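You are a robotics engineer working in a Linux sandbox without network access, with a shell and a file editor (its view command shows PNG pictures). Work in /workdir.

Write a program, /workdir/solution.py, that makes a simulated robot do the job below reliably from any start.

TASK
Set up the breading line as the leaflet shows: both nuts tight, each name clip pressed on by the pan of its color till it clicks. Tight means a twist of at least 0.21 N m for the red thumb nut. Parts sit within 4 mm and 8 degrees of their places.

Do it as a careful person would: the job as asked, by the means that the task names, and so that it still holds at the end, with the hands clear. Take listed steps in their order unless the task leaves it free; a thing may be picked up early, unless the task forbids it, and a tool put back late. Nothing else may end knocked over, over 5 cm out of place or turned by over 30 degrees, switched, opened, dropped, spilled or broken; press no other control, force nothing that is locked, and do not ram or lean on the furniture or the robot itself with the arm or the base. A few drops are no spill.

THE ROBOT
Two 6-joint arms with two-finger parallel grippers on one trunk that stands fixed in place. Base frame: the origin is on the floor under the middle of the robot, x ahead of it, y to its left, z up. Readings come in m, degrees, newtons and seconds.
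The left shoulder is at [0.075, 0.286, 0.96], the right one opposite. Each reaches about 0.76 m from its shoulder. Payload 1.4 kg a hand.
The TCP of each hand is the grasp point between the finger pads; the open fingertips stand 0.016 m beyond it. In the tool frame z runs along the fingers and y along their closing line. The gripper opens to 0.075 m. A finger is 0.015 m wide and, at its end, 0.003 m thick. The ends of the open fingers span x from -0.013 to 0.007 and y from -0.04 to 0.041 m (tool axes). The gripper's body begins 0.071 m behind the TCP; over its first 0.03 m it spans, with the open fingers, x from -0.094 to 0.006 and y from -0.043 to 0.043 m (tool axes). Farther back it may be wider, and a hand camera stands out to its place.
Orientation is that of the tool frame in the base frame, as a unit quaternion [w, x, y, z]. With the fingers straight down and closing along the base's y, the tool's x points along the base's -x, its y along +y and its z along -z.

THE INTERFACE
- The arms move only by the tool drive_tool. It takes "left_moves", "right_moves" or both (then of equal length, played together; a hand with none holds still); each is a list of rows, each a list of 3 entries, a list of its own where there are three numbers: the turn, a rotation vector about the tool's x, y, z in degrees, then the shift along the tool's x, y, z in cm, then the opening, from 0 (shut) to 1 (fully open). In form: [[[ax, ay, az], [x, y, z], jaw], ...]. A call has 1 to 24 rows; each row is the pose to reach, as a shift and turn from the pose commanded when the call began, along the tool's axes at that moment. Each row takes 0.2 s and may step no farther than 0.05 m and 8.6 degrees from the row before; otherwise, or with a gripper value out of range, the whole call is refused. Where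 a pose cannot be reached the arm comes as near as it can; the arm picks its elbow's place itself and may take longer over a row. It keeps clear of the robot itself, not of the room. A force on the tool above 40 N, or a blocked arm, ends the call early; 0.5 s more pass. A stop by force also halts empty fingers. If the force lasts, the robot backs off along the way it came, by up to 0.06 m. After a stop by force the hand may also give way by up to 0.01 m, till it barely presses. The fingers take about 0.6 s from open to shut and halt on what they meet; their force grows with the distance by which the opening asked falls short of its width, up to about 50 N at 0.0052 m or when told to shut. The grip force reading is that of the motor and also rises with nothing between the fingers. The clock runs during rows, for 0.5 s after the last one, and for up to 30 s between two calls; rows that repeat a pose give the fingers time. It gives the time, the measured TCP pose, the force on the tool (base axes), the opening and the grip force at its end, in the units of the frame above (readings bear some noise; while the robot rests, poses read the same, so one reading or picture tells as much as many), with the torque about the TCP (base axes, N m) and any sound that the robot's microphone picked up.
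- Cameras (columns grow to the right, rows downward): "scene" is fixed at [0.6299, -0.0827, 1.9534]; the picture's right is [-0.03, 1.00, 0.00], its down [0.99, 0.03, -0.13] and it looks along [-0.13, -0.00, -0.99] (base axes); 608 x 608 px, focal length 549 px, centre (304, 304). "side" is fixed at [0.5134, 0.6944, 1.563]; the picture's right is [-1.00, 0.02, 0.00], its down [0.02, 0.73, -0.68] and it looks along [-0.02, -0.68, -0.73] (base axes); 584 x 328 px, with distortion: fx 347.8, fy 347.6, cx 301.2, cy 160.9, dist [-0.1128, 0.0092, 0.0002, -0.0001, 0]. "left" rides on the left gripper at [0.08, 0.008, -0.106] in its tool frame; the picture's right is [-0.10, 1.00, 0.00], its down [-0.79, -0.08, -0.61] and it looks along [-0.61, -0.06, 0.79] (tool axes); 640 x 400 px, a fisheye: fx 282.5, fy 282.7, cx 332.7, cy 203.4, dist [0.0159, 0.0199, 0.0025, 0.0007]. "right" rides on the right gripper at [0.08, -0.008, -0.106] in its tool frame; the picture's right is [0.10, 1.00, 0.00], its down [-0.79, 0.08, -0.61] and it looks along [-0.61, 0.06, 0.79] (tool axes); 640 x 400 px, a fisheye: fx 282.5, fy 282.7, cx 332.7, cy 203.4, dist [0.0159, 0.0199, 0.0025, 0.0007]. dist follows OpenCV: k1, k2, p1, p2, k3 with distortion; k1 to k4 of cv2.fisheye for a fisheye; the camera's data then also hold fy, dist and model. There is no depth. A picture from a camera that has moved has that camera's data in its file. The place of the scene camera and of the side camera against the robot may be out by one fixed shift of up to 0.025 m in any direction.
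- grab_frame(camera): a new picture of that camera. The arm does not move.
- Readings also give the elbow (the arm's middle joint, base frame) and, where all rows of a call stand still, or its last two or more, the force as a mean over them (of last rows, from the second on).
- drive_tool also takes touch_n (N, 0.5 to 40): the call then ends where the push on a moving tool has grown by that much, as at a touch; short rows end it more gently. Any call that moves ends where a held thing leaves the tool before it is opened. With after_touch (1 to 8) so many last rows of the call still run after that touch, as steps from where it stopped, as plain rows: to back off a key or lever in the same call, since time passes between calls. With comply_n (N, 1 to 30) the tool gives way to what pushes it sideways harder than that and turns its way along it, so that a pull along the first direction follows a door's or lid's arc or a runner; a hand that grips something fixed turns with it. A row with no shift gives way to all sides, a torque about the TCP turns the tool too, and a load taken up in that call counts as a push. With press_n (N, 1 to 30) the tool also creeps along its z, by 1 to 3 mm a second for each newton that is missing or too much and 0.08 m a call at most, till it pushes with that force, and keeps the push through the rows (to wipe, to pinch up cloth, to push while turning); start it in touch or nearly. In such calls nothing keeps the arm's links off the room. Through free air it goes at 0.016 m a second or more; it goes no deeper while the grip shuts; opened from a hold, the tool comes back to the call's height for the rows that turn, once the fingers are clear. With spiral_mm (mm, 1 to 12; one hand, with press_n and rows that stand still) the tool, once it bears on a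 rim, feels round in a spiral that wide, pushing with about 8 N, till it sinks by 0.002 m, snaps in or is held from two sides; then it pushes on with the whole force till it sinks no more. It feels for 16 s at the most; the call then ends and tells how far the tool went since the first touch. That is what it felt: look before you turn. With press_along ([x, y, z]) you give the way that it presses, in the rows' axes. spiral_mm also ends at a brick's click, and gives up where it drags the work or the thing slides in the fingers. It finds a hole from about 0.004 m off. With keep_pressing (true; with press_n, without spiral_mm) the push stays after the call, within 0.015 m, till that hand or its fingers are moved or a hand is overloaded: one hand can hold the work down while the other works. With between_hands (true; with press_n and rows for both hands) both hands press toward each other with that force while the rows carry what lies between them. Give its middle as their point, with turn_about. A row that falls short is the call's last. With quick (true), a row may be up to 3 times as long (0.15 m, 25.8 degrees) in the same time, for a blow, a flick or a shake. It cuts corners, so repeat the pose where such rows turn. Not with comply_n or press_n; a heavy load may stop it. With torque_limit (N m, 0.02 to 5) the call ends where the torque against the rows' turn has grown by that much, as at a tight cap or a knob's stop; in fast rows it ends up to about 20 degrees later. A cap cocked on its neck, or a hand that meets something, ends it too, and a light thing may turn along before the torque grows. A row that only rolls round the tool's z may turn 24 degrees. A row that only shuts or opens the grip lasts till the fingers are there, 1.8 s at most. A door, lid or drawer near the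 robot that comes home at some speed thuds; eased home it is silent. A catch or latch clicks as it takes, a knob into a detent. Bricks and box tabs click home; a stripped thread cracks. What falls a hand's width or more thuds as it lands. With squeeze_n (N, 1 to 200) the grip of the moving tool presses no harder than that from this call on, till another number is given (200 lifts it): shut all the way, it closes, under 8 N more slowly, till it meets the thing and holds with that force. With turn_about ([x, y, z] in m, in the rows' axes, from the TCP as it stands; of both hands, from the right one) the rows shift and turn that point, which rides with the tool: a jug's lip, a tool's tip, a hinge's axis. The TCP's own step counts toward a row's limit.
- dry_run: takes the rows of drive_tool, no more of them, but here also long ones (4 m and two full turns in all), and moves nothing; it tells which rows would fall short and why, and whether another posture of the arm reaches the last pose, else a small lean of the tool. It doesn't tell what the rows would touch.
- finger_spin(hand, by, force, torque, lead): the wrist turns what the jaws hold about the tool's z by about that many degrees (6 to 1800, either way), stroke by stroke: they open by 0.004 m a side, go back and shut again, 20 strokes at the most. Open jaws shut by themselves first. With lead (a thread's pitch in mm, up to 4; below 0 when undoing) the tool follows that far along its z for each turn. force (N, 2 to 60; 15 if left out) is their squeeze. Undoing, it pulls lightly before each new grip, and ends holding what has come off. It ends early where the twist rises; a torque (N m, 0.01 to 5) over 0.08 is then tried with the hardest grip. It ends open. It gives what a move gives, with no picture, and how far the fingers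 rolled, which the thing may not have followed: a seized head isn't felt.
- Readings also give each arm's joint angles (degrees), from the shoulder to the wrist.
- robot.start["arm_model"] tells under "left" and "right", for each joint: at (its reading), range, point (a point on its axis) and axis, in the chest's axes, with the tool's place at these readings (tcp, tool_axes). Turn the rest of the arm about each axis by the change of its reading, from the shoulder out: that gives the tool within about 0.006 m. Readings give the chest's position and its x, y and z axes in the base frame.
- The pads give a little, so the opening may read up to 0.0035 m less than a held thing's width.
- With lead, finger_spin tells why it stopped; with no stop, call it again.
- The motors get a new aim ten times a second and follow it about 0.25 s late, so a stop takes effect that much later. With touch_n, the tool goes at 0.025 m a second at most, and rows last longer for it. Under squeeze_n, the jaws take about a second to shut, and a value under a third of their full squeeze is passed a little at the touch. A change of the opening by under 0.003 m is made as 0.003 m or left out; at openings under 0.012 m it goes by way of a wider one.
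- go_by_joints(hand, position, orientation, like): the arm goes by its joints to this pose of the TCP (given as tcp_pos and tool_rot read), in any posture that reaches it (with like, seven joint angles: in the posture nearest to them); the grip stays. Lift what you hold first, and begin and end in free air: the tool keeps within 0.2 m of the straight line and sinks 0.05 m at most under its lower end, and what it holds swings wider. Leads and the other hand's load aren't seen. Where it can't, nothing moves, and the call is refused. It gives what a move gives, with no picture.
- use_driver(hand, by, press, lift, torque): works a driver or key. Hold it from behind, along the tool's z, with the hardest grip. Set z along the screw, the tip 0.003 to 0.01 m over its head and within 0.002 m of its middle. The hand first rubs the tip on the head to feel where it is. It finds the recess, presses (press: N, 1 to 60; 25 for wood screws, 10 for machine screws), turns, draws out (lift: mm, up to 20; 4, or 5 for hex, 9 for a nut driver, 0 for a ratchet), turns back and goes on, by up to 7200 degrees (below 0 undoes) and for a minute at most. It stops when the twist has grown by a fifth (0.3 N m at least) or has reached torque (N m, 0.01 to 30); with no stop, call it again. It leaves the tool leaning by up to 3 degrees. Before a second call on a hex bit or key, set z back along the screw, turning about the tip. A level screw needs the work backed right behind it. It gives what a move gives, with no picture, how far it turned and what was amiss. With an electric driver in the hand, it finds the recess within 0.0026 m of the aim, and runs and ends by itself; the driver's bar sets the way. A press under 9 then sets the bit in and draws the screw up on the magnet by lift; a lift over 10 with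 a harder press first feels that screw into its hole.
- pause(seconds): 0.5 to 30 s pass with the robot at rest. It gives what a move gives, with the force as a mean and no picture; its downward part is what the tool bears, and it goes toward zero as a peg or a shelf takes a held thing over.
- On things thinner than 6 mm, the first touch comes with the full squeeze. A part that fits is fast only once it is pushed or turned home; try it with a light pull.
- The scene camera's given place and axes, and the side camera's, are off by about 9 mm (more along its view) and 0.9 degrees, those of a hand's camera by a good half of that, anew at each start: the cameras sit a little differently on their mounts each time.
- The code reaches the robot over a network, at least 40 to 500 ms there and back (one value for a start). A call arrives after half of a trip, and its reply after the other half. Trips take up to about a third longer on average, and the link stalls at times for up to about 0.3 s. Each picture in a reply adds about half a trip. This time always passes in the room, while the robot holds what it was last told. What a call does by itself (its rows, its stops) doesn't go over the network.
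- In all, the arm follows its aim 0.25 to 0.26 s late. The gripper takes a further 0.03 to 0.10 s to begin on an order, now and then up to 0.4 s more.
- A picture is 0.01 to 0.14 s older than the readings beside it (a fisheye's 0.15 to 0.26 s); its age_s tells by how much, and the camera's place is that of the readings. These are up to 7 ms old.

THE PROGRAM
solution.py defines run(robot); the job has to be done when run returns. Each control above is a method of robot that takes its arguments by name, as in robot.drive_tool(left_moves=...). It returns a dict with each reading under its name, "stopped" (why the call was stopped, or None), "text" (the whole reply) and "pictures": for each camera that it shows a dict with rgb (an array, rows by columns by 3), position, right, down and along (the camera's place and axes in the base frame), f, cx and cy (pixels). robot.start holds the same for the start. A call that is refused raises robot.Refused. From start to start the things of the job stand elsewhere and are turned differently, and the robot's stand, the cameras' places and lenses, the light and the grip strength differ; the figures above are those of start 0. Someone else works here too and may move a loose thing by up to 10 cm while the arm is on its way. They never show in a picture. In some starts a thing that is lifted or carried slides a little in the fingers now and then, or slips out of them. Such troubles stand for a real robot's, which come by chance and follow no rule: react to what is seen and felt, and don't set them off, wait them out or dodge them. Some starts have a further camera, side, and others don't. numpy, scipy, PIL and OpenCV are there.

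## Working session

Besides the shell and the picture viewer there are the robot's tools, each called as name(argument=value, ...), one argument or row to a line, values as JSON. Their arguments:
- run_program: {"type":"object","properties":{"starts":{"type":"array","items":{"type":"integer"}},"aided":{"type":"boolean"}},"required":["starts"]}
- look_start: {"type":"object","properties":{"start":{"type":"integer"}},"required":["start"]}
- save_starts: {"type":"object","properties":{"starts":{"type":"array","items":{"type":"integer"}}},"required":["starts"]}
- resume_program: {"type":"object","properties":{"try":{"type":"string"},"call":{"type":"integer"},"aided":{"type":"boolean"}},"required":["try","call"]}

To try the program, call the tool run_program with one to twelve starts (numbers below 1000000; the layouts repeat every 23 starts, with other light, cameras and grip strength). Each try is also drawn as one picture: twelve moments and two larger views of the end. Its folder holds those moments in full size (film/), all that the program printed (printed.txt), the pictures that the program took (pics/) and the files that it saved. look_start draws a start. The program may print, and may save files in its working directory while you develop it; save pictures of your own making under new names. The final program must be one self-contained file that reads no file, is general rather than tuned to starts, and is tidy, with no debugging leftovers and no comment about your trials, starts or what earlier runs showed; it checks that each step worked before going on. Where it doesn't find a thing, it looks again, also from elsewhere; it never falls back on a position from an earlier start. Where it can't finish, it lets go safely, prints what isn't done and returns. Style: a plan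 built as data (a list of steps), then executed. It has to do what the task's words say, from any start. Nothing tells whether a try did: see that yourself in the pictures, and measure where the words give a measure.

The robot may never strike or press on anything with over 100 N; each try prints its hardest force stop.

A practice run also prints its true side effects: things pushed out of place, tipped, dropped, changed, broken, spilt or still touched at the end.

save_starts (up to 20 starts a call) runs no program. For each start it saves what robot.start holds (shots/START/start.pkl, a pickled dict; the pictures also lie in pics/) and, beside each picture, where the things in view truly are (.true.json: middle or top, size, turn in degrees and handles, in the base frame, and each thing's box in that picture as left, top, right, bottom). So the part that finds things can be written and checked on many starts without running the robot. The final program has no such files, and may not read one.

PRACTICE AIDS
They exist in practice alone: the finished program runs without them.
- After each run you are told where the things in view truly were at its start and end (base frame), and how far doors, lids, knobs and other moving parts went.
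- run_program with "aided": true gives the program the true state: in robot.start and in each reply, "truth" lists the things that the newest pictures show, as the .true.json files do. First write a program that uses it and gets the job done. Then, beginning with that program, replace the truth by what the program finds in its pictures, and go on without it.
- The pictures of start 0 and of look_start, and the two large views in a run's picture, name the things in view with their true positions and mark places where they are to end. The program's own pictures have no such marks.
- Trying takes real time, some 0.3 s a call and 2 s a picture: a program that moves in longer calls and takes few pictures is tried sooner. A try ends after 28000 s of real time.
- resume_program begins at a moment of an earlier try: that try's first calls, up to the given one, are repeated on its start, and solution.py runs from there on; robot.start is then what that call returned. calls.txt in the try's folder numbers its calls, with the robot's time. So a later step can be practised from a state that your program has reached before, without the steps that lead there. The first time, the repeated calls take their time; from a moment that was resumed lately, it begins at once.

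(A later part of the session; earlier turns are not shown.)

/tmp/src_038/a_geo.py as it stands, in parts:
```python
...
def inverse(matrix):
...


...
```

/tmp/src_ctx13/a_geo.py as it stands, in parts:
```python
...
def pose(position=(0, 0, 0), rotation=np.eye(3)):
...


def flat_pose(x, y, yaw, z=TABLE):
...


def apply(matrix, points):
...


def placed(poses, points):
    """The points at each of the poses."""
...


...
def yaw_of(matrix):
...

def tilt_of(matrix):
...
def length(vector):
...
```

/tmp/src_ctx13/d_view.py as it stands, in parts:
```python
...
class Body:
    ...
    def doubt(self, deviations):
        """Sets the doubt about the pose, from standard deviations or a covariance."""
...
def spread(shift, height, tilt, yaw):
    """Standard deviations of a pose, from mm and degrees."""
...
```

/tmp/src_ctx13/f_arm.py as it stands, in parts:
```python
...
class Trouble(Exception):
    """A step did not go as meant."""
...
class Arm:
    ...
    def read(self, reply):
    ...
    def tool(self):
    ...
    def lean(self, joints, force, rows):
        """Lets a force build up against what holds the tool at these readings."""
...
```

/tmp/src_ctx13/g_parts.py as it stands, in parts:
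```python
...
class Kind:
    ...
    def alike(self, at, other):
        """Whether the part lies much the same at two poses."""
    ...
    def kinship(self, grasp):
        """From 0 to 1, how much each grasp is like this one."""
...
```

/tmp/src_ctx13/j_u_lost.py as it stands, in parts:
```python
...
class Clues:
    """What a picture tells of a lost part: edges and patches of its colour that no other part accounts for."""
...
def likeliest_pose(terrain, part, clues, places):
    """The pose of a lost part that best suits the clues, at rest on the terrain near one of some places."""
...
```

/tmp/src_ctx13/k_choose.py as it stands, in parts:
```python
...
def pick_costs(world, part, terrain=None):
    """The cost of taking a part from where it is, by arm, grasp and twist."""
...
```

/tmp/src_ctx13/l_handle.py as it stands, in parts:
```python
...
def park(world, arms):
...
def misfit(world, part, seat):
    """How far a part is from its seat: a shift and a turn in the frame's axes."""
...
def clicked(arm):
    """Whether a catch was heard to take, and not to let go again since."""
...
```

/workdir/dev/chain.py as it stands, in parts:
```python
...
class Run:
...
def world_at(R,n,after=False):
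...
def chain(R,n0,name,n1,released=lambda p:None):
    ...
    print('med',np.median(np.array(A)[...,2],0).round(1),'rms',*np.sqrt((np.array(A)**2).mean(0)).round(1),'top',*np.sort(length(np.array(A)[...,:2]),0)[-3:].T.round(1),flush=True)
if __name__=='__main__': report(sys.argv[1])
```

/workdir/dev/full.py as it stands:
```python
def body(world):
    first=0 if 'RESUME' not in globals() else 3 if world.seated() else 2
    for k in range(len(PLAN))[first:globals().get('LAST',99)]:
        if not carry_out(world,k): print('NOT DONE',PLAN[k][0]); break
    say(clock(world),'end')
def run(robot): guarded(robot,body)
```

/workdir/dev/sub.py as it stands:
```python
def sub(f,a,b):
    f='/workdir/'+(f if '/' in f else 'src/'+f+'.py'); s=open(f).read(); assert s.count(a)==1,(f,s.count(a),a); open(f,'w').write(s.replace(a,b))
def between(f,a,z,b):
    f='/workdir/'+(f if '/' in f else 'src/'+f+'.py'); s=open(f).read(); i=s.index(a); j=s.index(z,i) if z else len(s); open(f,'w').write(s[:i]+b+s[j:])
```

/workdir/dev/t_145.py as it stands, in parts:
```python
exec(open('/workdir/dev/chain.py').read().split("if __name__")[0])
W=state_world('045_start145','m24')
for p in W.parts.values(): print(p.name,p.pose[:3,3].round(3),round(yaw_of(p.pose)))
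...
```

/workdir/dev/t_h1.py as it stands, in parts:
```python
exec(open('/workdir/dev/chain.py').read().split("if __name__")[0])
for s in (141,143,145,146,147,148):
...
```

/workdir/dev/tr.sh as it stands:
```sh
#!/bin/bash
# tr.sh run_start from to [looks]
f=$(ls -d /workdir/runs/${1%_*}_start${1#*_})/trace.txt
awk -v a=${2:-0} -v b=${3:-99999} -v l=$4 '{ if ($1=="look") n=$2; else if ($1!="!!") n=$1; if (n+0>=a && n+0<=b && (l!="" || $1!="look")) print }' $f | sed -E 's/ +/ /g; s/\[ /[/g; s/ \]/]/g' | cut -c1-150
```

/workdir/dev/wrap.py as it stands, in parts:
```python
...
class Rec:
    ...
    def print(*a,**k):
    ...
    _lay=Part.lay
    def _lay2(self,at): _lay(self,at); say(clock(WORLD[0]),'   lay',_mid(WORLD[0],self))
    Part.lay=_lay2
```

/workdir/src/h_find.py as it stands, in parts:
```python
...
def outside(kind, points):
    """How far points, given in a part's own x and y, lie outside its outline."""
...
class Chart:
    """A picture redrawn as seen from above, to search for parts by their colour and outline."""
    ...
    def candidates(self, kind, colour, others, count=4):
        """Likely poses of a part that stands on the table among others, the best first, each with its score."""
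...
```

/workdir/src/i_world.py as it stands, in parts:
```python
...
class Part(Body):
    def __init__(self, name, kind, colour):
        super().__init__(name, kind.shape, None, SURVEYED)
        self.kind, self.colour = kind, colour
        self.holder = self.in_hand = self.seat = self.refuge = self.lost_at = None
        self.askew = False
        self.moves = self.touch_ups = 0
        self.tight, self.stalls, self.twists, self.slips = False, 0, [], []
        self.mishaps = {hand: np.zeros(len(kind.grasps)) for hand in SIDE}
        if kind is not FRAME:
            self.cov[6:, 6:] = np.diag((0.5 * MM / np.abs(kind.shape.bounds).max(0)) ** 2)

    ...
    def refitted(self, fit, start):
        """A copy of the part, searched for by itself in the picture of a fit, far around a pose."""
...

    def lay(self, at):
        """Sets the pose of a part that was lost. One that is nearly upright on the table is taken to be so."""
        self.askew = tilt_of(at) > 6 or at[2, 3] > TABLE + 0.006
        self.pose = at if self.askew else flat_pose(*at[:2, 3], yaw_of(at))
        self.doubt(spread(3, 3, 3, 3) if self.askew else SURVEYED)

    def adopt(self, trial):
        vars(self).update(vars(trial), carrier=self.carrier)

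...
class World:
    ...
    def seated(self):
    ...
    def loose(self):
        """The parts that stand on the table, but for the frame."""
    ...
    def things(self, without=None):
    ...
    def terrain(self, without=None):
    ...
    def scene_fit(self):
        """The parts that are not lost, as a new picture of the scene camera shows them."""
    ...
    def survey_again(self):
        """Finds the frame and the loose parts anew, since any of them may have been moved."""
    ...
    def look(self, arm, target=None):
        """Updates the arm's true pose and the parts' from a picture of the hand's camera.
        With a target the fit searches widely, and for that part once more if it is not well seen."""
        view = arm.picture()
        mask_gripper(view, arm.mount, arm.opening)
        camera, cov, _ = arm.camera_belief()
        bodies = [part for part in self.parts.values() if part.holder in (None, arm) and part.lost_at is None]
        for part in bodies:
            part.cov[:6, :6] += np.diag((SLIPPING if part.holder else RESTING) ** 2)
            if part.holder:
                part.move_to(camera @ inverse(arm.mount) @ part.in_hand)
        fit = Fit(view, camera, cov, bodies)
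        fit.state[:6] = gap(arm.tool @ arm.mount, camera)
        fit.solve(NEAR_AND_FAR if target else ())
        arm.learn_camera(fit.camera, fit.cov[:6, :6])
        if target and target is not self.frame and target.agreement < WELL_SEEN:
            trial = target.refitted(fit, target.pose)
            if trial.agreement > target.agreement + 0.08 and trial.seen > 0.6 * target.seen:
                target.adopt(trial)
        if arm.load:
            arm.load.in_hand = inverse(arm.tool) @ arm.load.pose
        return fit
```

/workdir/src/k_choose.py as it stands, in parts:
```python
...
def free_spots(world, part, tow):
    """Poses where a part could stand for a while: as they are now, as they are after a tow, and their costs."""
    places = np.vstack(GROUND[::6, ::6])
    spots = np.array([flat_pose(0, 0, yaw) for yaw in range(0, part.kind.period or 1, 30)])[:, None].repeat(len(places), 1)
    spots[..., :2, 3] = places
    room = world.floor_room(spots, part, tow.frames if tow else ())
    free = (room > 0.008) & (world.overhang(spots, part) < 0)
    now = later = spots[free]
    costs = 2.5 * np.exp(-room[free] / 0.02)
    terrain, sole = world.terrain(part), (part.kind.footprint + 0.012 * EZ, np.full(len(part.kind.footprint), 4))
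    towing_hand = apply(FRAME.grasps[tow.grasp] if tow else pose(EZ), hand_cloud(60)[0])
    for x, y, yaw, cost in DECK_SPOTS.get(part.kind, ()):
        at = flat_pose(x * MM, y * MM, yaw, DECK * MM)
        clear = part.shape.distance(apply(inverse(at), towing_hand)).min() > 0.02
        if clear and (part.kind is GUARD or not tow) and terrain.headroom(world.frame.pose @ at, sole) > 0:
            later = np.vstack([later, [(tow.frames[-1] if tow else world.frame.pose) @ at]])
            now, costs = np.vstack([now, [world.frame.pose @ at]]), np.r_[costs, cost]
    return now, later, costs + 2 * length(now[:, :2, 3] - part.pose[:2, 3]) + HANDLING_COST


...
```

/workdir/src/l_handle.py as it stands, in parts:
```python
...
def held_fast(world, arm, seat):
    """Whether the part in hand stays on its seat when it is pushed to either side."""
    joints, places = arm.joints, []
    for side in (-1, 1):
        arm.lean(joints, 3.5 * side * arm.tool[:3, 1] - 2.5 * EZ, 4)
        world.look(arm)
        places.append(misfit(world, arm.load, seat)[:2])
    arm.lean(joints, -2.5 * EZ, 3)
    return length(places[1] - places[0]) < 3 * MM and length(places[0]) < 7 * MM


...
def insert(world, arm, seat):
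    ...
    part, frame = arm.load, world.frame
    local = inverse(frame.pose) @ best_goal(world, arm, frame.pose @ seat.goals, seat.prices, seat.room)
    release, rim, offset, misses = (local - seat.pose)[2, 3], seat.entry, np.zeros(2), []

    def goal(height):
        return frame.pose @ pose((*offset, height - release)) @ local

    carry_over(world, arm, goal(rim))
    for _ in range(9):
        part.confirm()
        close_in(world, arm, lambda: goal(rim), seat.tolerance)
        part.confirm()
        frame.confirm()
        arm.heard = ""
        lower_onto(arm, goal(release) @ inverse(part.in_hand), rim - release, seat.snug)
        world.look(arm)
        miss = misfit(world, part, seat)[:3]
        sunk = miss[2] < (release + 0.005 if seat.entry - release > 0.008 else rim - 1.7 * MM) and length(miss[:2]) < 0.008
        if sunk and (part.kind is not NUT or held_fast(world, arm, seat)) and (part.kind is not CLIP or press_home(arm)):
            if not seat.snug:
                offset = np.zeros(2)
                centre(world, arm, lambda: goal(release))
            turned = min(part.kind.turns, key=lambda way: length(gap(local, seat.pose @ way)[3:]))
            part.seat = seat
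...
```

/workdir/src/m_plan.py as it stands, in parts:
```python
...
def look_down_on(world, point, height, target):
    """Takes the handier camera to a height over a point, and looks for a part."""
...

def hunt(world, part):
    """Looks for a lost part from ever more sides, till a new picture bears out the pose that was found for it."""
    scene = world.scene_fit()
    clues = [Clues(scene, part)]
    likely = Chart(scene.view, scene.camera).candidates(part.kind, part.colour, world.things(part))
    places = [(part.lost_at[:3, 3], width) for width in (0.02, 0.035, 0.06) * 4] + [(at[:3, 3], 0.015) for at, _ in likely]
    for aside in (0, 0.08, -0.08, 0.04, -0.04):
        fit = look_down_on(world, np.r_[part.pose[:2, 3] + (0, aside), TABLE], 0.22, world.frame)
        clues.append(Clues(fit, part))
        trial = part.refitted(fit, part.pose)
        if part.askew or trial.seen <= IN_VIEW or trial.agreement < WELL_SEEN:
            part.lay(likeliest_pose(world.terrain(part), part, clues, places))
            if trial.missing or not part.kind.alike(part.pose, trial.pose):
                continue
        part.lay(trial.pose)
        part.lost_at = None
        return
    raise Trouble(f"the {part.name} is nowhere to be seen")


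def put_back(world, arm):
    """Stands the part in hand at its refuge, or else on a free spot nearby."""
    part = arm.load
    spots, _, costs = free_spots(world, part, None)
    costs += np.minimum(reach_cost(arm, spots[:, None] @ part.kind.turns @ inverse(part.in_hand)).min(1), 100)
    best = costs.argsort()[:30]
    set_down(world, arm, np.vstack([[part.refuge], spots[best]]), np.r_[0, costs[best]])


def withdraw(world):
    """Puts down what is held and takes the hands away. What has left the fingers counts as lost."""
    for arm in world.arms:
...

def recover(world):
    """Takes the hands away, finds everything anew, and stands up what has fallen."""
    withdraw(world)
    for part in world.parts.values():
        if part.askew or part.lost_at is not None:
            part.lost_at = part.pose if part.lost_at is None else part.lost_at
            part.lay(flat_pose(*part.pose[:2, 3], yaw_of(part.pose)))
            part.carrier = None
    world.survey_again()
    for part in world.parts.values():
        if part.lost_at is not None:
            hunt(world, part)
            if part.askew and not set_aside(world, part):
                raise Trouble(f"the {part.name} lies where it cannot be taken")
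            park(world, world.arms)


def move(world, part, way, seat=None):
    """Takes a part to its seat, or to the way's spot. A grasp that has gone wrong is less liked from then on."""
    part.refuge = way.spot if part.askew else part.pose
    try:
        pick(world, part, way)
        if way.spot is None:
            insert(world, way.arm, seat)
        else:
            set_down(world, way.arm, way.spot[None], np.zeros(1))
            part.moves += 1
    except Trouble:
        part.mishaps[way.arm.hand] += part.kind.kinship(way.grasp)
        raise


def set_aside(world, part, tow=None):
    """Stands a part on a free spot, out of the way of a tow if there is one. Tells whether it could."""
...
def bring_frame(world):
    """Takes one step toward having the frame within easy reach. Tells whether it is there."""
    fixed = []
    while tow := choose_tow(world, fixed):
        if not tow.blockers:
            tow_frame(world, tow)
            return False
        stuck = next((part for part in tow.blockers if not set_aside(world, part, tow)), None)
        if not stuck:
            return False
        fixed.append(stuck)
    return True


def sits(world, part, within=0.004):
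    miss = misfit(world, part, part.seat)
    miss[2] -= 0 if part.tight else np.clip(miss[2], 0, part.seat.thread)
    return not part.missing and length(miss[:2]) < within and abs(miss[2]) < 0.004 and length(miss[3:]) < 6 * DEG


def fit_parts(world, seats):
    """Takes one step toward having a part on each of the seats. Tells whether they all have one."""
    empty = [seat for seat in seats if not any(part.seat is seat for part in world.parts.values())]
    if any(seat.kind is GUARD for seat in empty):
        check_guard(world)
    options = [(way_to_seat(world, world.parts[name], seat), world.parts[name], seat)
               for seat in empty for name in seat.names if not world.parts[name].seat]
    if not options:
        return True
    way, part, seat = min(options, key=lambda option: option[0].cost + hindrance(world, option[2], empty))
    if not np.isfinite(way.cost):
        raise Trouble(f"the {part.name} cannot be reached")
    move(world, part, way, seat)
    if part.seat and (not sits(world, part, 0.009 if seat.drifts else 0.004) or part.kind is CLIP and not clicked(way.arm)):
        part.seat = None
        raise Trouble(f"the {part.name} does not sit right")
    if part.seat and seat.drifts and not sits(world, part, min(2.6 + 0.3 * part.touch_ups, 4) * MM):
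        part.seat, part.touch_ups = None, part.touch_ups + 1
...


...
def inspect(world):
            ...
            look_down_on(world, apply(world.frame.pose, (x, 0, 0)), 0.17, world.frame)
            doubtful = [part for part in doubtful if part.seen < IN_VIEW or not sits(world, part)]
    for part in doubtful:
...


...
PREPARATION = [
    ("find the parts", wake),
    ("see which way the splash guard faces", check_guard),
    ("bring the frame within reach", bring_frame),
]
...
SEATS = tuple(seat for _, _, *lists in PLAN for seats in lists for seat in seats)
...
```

```bash
cd /workdir; export OMP_NUM_THREADS=1 OPENBLAS_NUM_THREADS=1; cat > /tmp/e2.py <<'E'
exec(open('/workdir/dev/sub.py').read())
# held part is refitted
sub('i_world','''        With a target the fit searches widely, and for that part once more if it is not well seen."""''',
 '''        With a target the fit searches widely, and for that part once more if it is held or not well seen."""''')
sub('i_world','''        if target and target is not self.frame and target.agreement < WELL_SEEN:
            trial = target.refitted(fit, target.pose)
            if trial.agreement > target.agreement + 0.08 and trial.seen > 0.6 * target.seen:''','''        if target and target is not self.frame and (target.holder or target.agreement < WELL_SEEN):
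            trial = target.refitted(fit, target.pose)
            if trial.agreement > target.agreement + 0.7 / np.sqrt(trial.seen + 1) and trial.matched > target.matched:''')
sub('l_handle','''        arm.lean(joints, 3.5 * side * arm.tool[:3, 1] - 2.5 * EZ, 4)
        world.look(arm)''','''        arm.lean(joints, 3.5 * side * arm.tool[:3, 1] - 2.5 * EZ, 4)
        world.look(arm, world.frame)''')
sub('l_handle','''rim - release, seat.snug)
        world.look(arm)''','''rim - release, seat.snug)
        world.look(arm, part if part.kind is GUARD else frame)''')
sub('l_handle','for _ in range(9):','for _ in range(12):')
# lay
between('i_world','    def lay(self, at):','    def adopt','''    def lay(self, at, frame):
        """Sets the pose of a part that was lost. One that is nearly upright on the open table is taken to be so."""
        inside = outside(FRAME, apply(inverse(frame.pose), at[:3, 3])[:2]) < 0
        self.askew = inside or tilt_of(at) > 6 or at[2, 3] > TABLE + 0.006
        self.pose = at if self.askew else flat_pose(*at[:2, 3], yaw_of(at))
        self.doubt(spread(3, 3, 3, 3) if self.askew else SURVEYED)

''')
sub('i_world','self.askew = False\n','self.askew = self.hemmed = False\n')
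between('m_plan','def hunt(','def put_back','''def hunt(world, part):
    """Looks for a lost part from ever more sides, till a new picture bears out the pose that was found for it."""
    scene = world.scene_fit()
    clues = [Clues(scene, part)]
    likely = Chart(scene.view, scene.camera).candidates(part.kind, part.colour, world.things(part))
    places = [(part.lost_at[:3, 3], width) for width in (0.02, 0.035, 0.06) * 4] + [(at[:3, 3], 0.015) for at, _ in likely]
    part.lay(part.pose, world.frame)
    for aside in (0, 0.08, -0.08, 0.04, -0.04):
        fit = look_down_on(world, np.r_[part.pose[:2, 3] + (0, aside), TABLE], 0.22, world.frame)
        clues.append(Clues(fit, part))
        trial = part.refitted(fit, part.pose)
        if part.askew or trial.seen <= IN_VIEW or trial.agreement < WELL_SEEN:
            part.lay(likeliest_pose(world.terrain(part), part, clues, places), world.frame)
            if trial.seen <= IN_VIEW or trial.agreement < 0.5 or not part.kind.alike(part.pose, trial.pose):
                continue
        part.lay(trial.pose, world.frame)
        part.lost_at = None
        return
    raise Trouble(f"the {part.name} is nowhere to be seen")


def check_faint(world):
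    """Looks from close by for the parts that the scene camera hardly showed."""
    for part in world.loose():
        if part.mark < 0.5:
            part.lost_at = part.pose
            hunt(world, part)
    return True


''')
between('m_plan','def recover(','def move(','''def recover(world):
    """Takes the hands away, finds everything anew, and stands up what has fallen anywhere but into its seat."""
    withdraw(world)
    lost = [part for part in world.parts.values() if part.askew or part.lost_at is not None]
    for part in lost:
        part.lost_at = part.pose if part.lost_at is None else part.lost_at
        part.pose, part.carrier = flat_pose(*part.pose[:2, 3], yaw_of(part.pose)), None
    world.survey_again()
    for part in lost:
        hunt(world, part)
        for seat in SEATS:
            if part.name in seat.names and not seat.snug and sits(world, part, seat):
                part.seat, part.carrier, part.askew = seat, "frame", False
        if part.askew and not set_aside(world, part):
            raise Trouble(f"the {part.name} lies where it cannot be taken")
        park(world, world.arms)


''')
between('m_plan','def sits(','def fit_parts','''def sits(world, part, seat, within=0.004):
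    miss = misfit(world, part, seat)
    miss[2] -= 0 if part.tight else np.clip(miss[2], 0, seat.thread)
    return not part.missing and length(miss[:2]) < within and abs(miss[2]) < 0.004 and length(miss[3:]) < 6 * DEG


def make_room(world, part, gain):
    """Sets aside a neighbour without which a part is easier to take by some gain. Tells whether it did."""
    def trouble(without):
        return -np.log(np.exp(-pick_costs(world, part, world.terrain(without))).sum() + 1e-20)

    neighbours = [other for other in world.loose() if other is not part and length(other.pose[:2, 3] - part.pose[:2, 3]) < 0.22]
    before, part.hemmed = trouble(None), True
    return any(set_aside(world, other) for after, other in sorted((trouble(other) + other.moves, other) for other in neighbours)
               if after + gain < before)


''')
between('m_plan','    if not np.isfinite(way.cost):\n        raise Trouble(f"the {part.name} cannot be reached")','    return False\n\n\ndef tighten','''    if way.cost > 3 * HANDLING_COST and make_room(world, part, 2 * HANDLING_COST * np.isfinite(way.cost)):
        return False
    if not np.isfinite(way.cost):
        part.lost_at = part.pose
        raise Trouble(f"the {part.name} cannot be reached")
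    move(world, part, way, seat)
    if part.seat and (not sits(world, part, seat, 0.009 if seat.drifts else 0.004) or part.kind is CLIP and not clicked(way.arm)):
        part.seat = None
        raise Trouble(f"the {part.name} does not sit right")
    if part.seat and seat.drifts and not sits(world, part, seat, min(2.6 + 0.3 * part.touch_ups, 4) * MM):
        part.seat, part.touch_ups = None, part.touch_ups + 1
        part.mishaps[way.arm.hand] += part.kind.kinship(way.grasp) / 3
''')
sub('m_plan','or not sits(world, part)]','or not sits(world, part, part.seat)]')
sub('m_plan','''    ("find the parts", wake),
''','''    ("find the parts", wake),
    ("look again for faint parts", check_faint),
''')
sub('m_plan','sorted((trouble(other) + other.moves, other) for other in neighbours)\n               if after + gain < before)','XX')
between('m_plan','    neighbours = [other','def fit_parts','''    before, part.hemmed = trouble(None), True
    gains = {other: before - trouble(other) - other.moves for other in world.loose()
             if other is not part and length(other.pose[:2, 3] - part.pose[:2, 3]) < 0.22}
    return any(set_aside(world, other) for other in sorted(gains, key=gains.get)[::-1] if gains[other] > gain)


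''')
sub('k_choose','''    free = (room > 0.008)''','''    for other in world.loose():
        if other.hemmed and other is not part:
            gaps = outside(other.kind, placed(inverse(other.pose) @ spots, part.kind.footprint)[..., :2])
            room = np.minimum(room, gaps.min(-1) - 0.1)
    free = (room > 0.008)''')
E
python /tmp/e2.py; sed -i 's/def _lay2(self,at): _lay(self,at);/def _lay2(self,at,f): _lay(self,at,f);/' dev/wrap.py; sed -i 's/first=0 if .RESUME. not in globals() else 3 if world.seated() else 2/first=0 if "RESUME" not in globals() else 4 if world.seated() else 3/' dev/full.py; cat dev/full.py; sed -n '/^def make_room/,/^def tighten/p' src/m_plan.py
```

```text
def body(world):
    first=0 if "RESUME" not in globals() else 4 if world.seated() else 3
    for k in range(len(PLAN))[first:globals().get('LAST',99)]:
        if not carry_out(world,k): print('NOT DONE',PLAN[k][0]); break
    say(clock(world),'end')
def run(robot): guarded(robot,body)
def make_room(world, part, gain):
    """Sets aside a neighbour without which a part is easier to take by some gain. Tells whether it did."""
    def trouble(without):
        return -np.log(np.exp(-pick_costs(world, part, world.terrain(without))).sum() + 1e-20)

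    before, part.hemmed = trouble(None), True
    gains = {other: before - trouble(other) - other.moves for other in world.loose()
             if other is not part and length(other.pose[:2, 3] - part.pose[:2, 3]) < 0.22}
    return any(set_aside(world, other) for other in sorted(gains, key=gains.get)[::-1] if gains[other] > gain)


def fit_parts(world, seats):
    """Takes one step toward having a part on each of the seats. Tells whether they all have one."""
    empty = [seat for seat in seats if not any(part.seat is seat for part in world.parts.values())]
    if any(seat.kind is GUARD for seat in empty):
        check_guard(world)
    options = [(way_to_seat(world, world.parts[name], seat), world.parts[name], seat)
               for seat in empty for name in seat.names if not world.parts[name].seat]
    if not options:
        return True
    way, part, seat = min(options, key=lambda option: option[0].cost + hindrance(world, option[2], empty))
    if way.cost > 3 * HANDLING_COST and make_room(world, part, 2 * HANDLING_COST * np.isfinite(way.cost)):
        return False
    if not np.isfinite(way.cost):
        part.lost_at = part.pose
        raise Trouble(f"the {part.name} cannot be reached")
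    move(world, part, way, seat)
    if part.seat and (not sits(world, part, seat, 0.009 if seat.drifts else 0.004) or part.kind is CLIP and not clicked(way.arm)):
        part.seat = None
        raise Trouble(f"the {part.name} does not sit right")
    if part.seat and seat.drifts and not sits(world, part, seat, min(2.6 + 0.3 * part.touch_ups, 4) * MM):
        part.seat, part.touch_ups = None, part.touch_ups + 1
        part.mishaps[way.arm.hand] += part.kind.kinship(way.grasp) / 3
    return False


def tighten_nuts(world):
```

```bash
cd /workdir; export OMP_NUM_THREADS=1 OPENBLAS_NUM_THREADS=1; cat > dev/t_room.py <<'E'
exec(open('/workdir/dev/chain.py').read().split("if __name__")[0])
def move(w,p,way,seat=None):
    print('move',p.name,way.arm.hand,round(way.cost,1),way.spot[:3,3] if way.spot is not None else 'seat',p.pose[:3,3])
    if way.spot is not None: p.pose=way.spot; p.moves+=1
    else: p.seat=seat; p.pose=w.frame.pose@seat.pose; p.carrier='frame'
for t,n in (('045_start145',298),('045_start148',None)):
    R=Run(t); W=world_at(R,n or max(R.L),True)
    for p in W.parts.values():
        p.lost_at=None
        if not hasattr(p,'hemmed'): p.hemmed=False
    print(t,[p.name for p in W.seated()]); t0=time.time()
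    for k in range(4):
        try:
            if (fit_parts(W,PLAN[5][2]) if W.seated() else bring_frame(W)): break
        except Exception as e: print(repr(e)); break
    print(time.time()-t0)
E
python dev/t_room.py; dev/tr.sh 045_148 0 400 | cut -c1-130 | tail -32 | head -22
```

```text
045_start145 ['guard', 'nut 1']
move cup right 5.1 [ 0.46 -0.53  0.74] [ 0.47 -0.32  0.74]
move nut 2 right 2.9 seat [ 0.45 -0.22  0.74]
3.897054433822632
045_start148 ['guard', 'nut 1']
move orange pan left 8.7 [0.66 0.1  0.74] [0.41 0.17 0.74]
move nut 2 left 0.3 seat [0.44 0.09 0.74]
3.095766305923462
 272 740s let_go guard (-2.8 99.4 z67.8 yaw-0.2 tilt2.6) 0.59/155 TRUE(0 100 z66 yaw0 tilt2)
 276 747s let_go -> guard (0.8 97.8 z60.5 yaw-0.0 tilt1.2) 0.61/242 TRUE(0 100 z58 yaw0 tilt0)
 276 747s move nut 1 right p0 h8 t0 cost 0.1 seat
 285 768s pick -> open 26.9 off [-0.3 0.3 -0.1 -0.5 -0.7 0.] 0.74/38
 294 789s close_in -> nut 1 (-109.9 96.3 z80.3 yaw-90.6 tilt0.5) 0.70/38 TRUE(-110 97 z78 yaw30 tilt0)
 302 802s held_fast -> True nut 1 (-110.5 97.3 z75.7 yaw-90.7 tilt1.6) 0.76/37 TRUE(-110 98 z71 yaw30 tilt0)
 302 802s let_go nut 1 (-110.5 97.3 z75.7 yaw-90.7 tilt1.6) 0.76/37 TRUE(-110 98 z71 yaw30 tilt0)
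 306 807s let_go -> nut 1 (-110.6 96.8 z71.7 yaw-90.0 tilt0.5) 0.70/60 TRUE(-110 98 z71 yaw30 tilt0)
!! Trouble in 'set the thumb nuts on the studs': the nut 2 cannot be reached
 306 807s recover 
 311 819s recover -> 0.88 0.81 0.85 0.69 0.70 0.77 0.73 0.68 0.63 0.80 0.86 0.51
!! Trouble in 'set the thumb nuts on the studs': the nut 2 cannot be reached
 311 819s recover 
 312 819s recover -> 0.88 0.81 0.85 0.69 0.70 0.77 0.73 0.67 0.64 0.81 0.86 0.52
!! Trouble in 'set the thumb nuts on the studs': the nut 2 cannot be reached
 312 819s recover 
 313 819s recover -> 0.88 0.81 0.85 0.69 0.70 0.77 0.72 0.68 0.63 0.81 0.86 0.50
!! Trouble in 'set the thumb nuts on the studs': the nut 2 cannot be reached
 313 819s recover 
 314 819s recover -> 0.88 0.81 0.85 0.69 0.70 0.77 0.73 0.68 0.64 0.81 0.86 0.51
!! Trouble in 'set the thumb nuts on the studs': the nut 2 cannot be reached
 314 819s recover 
```

```bash
cd /workdir; export OMP_NUM_THREADS=1 OPENBLAS_NUM_THREADS=1; timeout 400 python dev/smoke.py 3 2>&1 | tail -4; python dev/mk.py dev/full.py
```

```text
  File "src/m_plan.py", line 88, in check_faint
    if part.mark < 0.5:
       ^^^^^^^^^
AttributeError: 'Part' object has no attribute 'mark'
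```

```bash
cd /workdir; export OMP_NUM_THREADS=1 OPENBLAS_NUM_THREADS=1; python - <<'E'
exec(open('/workdir/dev/sub.py').read())
sub('i_world','self.moves = self.touch_ups = 0','self.mark, self.moves, self.touch_ups = 1.0, 0, 0')
E
timeout 400 python dev/smoke.py 3 2>&1 | tail -4; python dev/mk.py dev/full.py
```

```text
   bridge 1 right 0 True;   bridge 2 right 1 True;set the drip bridges over the joints True 1835 618 76
   crumbs clip right 0 True;   starch clip right 1 True;   egg clip left 1 True;press the name clips on True 2001 673 79
   cup right 1 True;stand the fork cup in its hole True 2051 687 80
check the whole line True 2075 693 80
```

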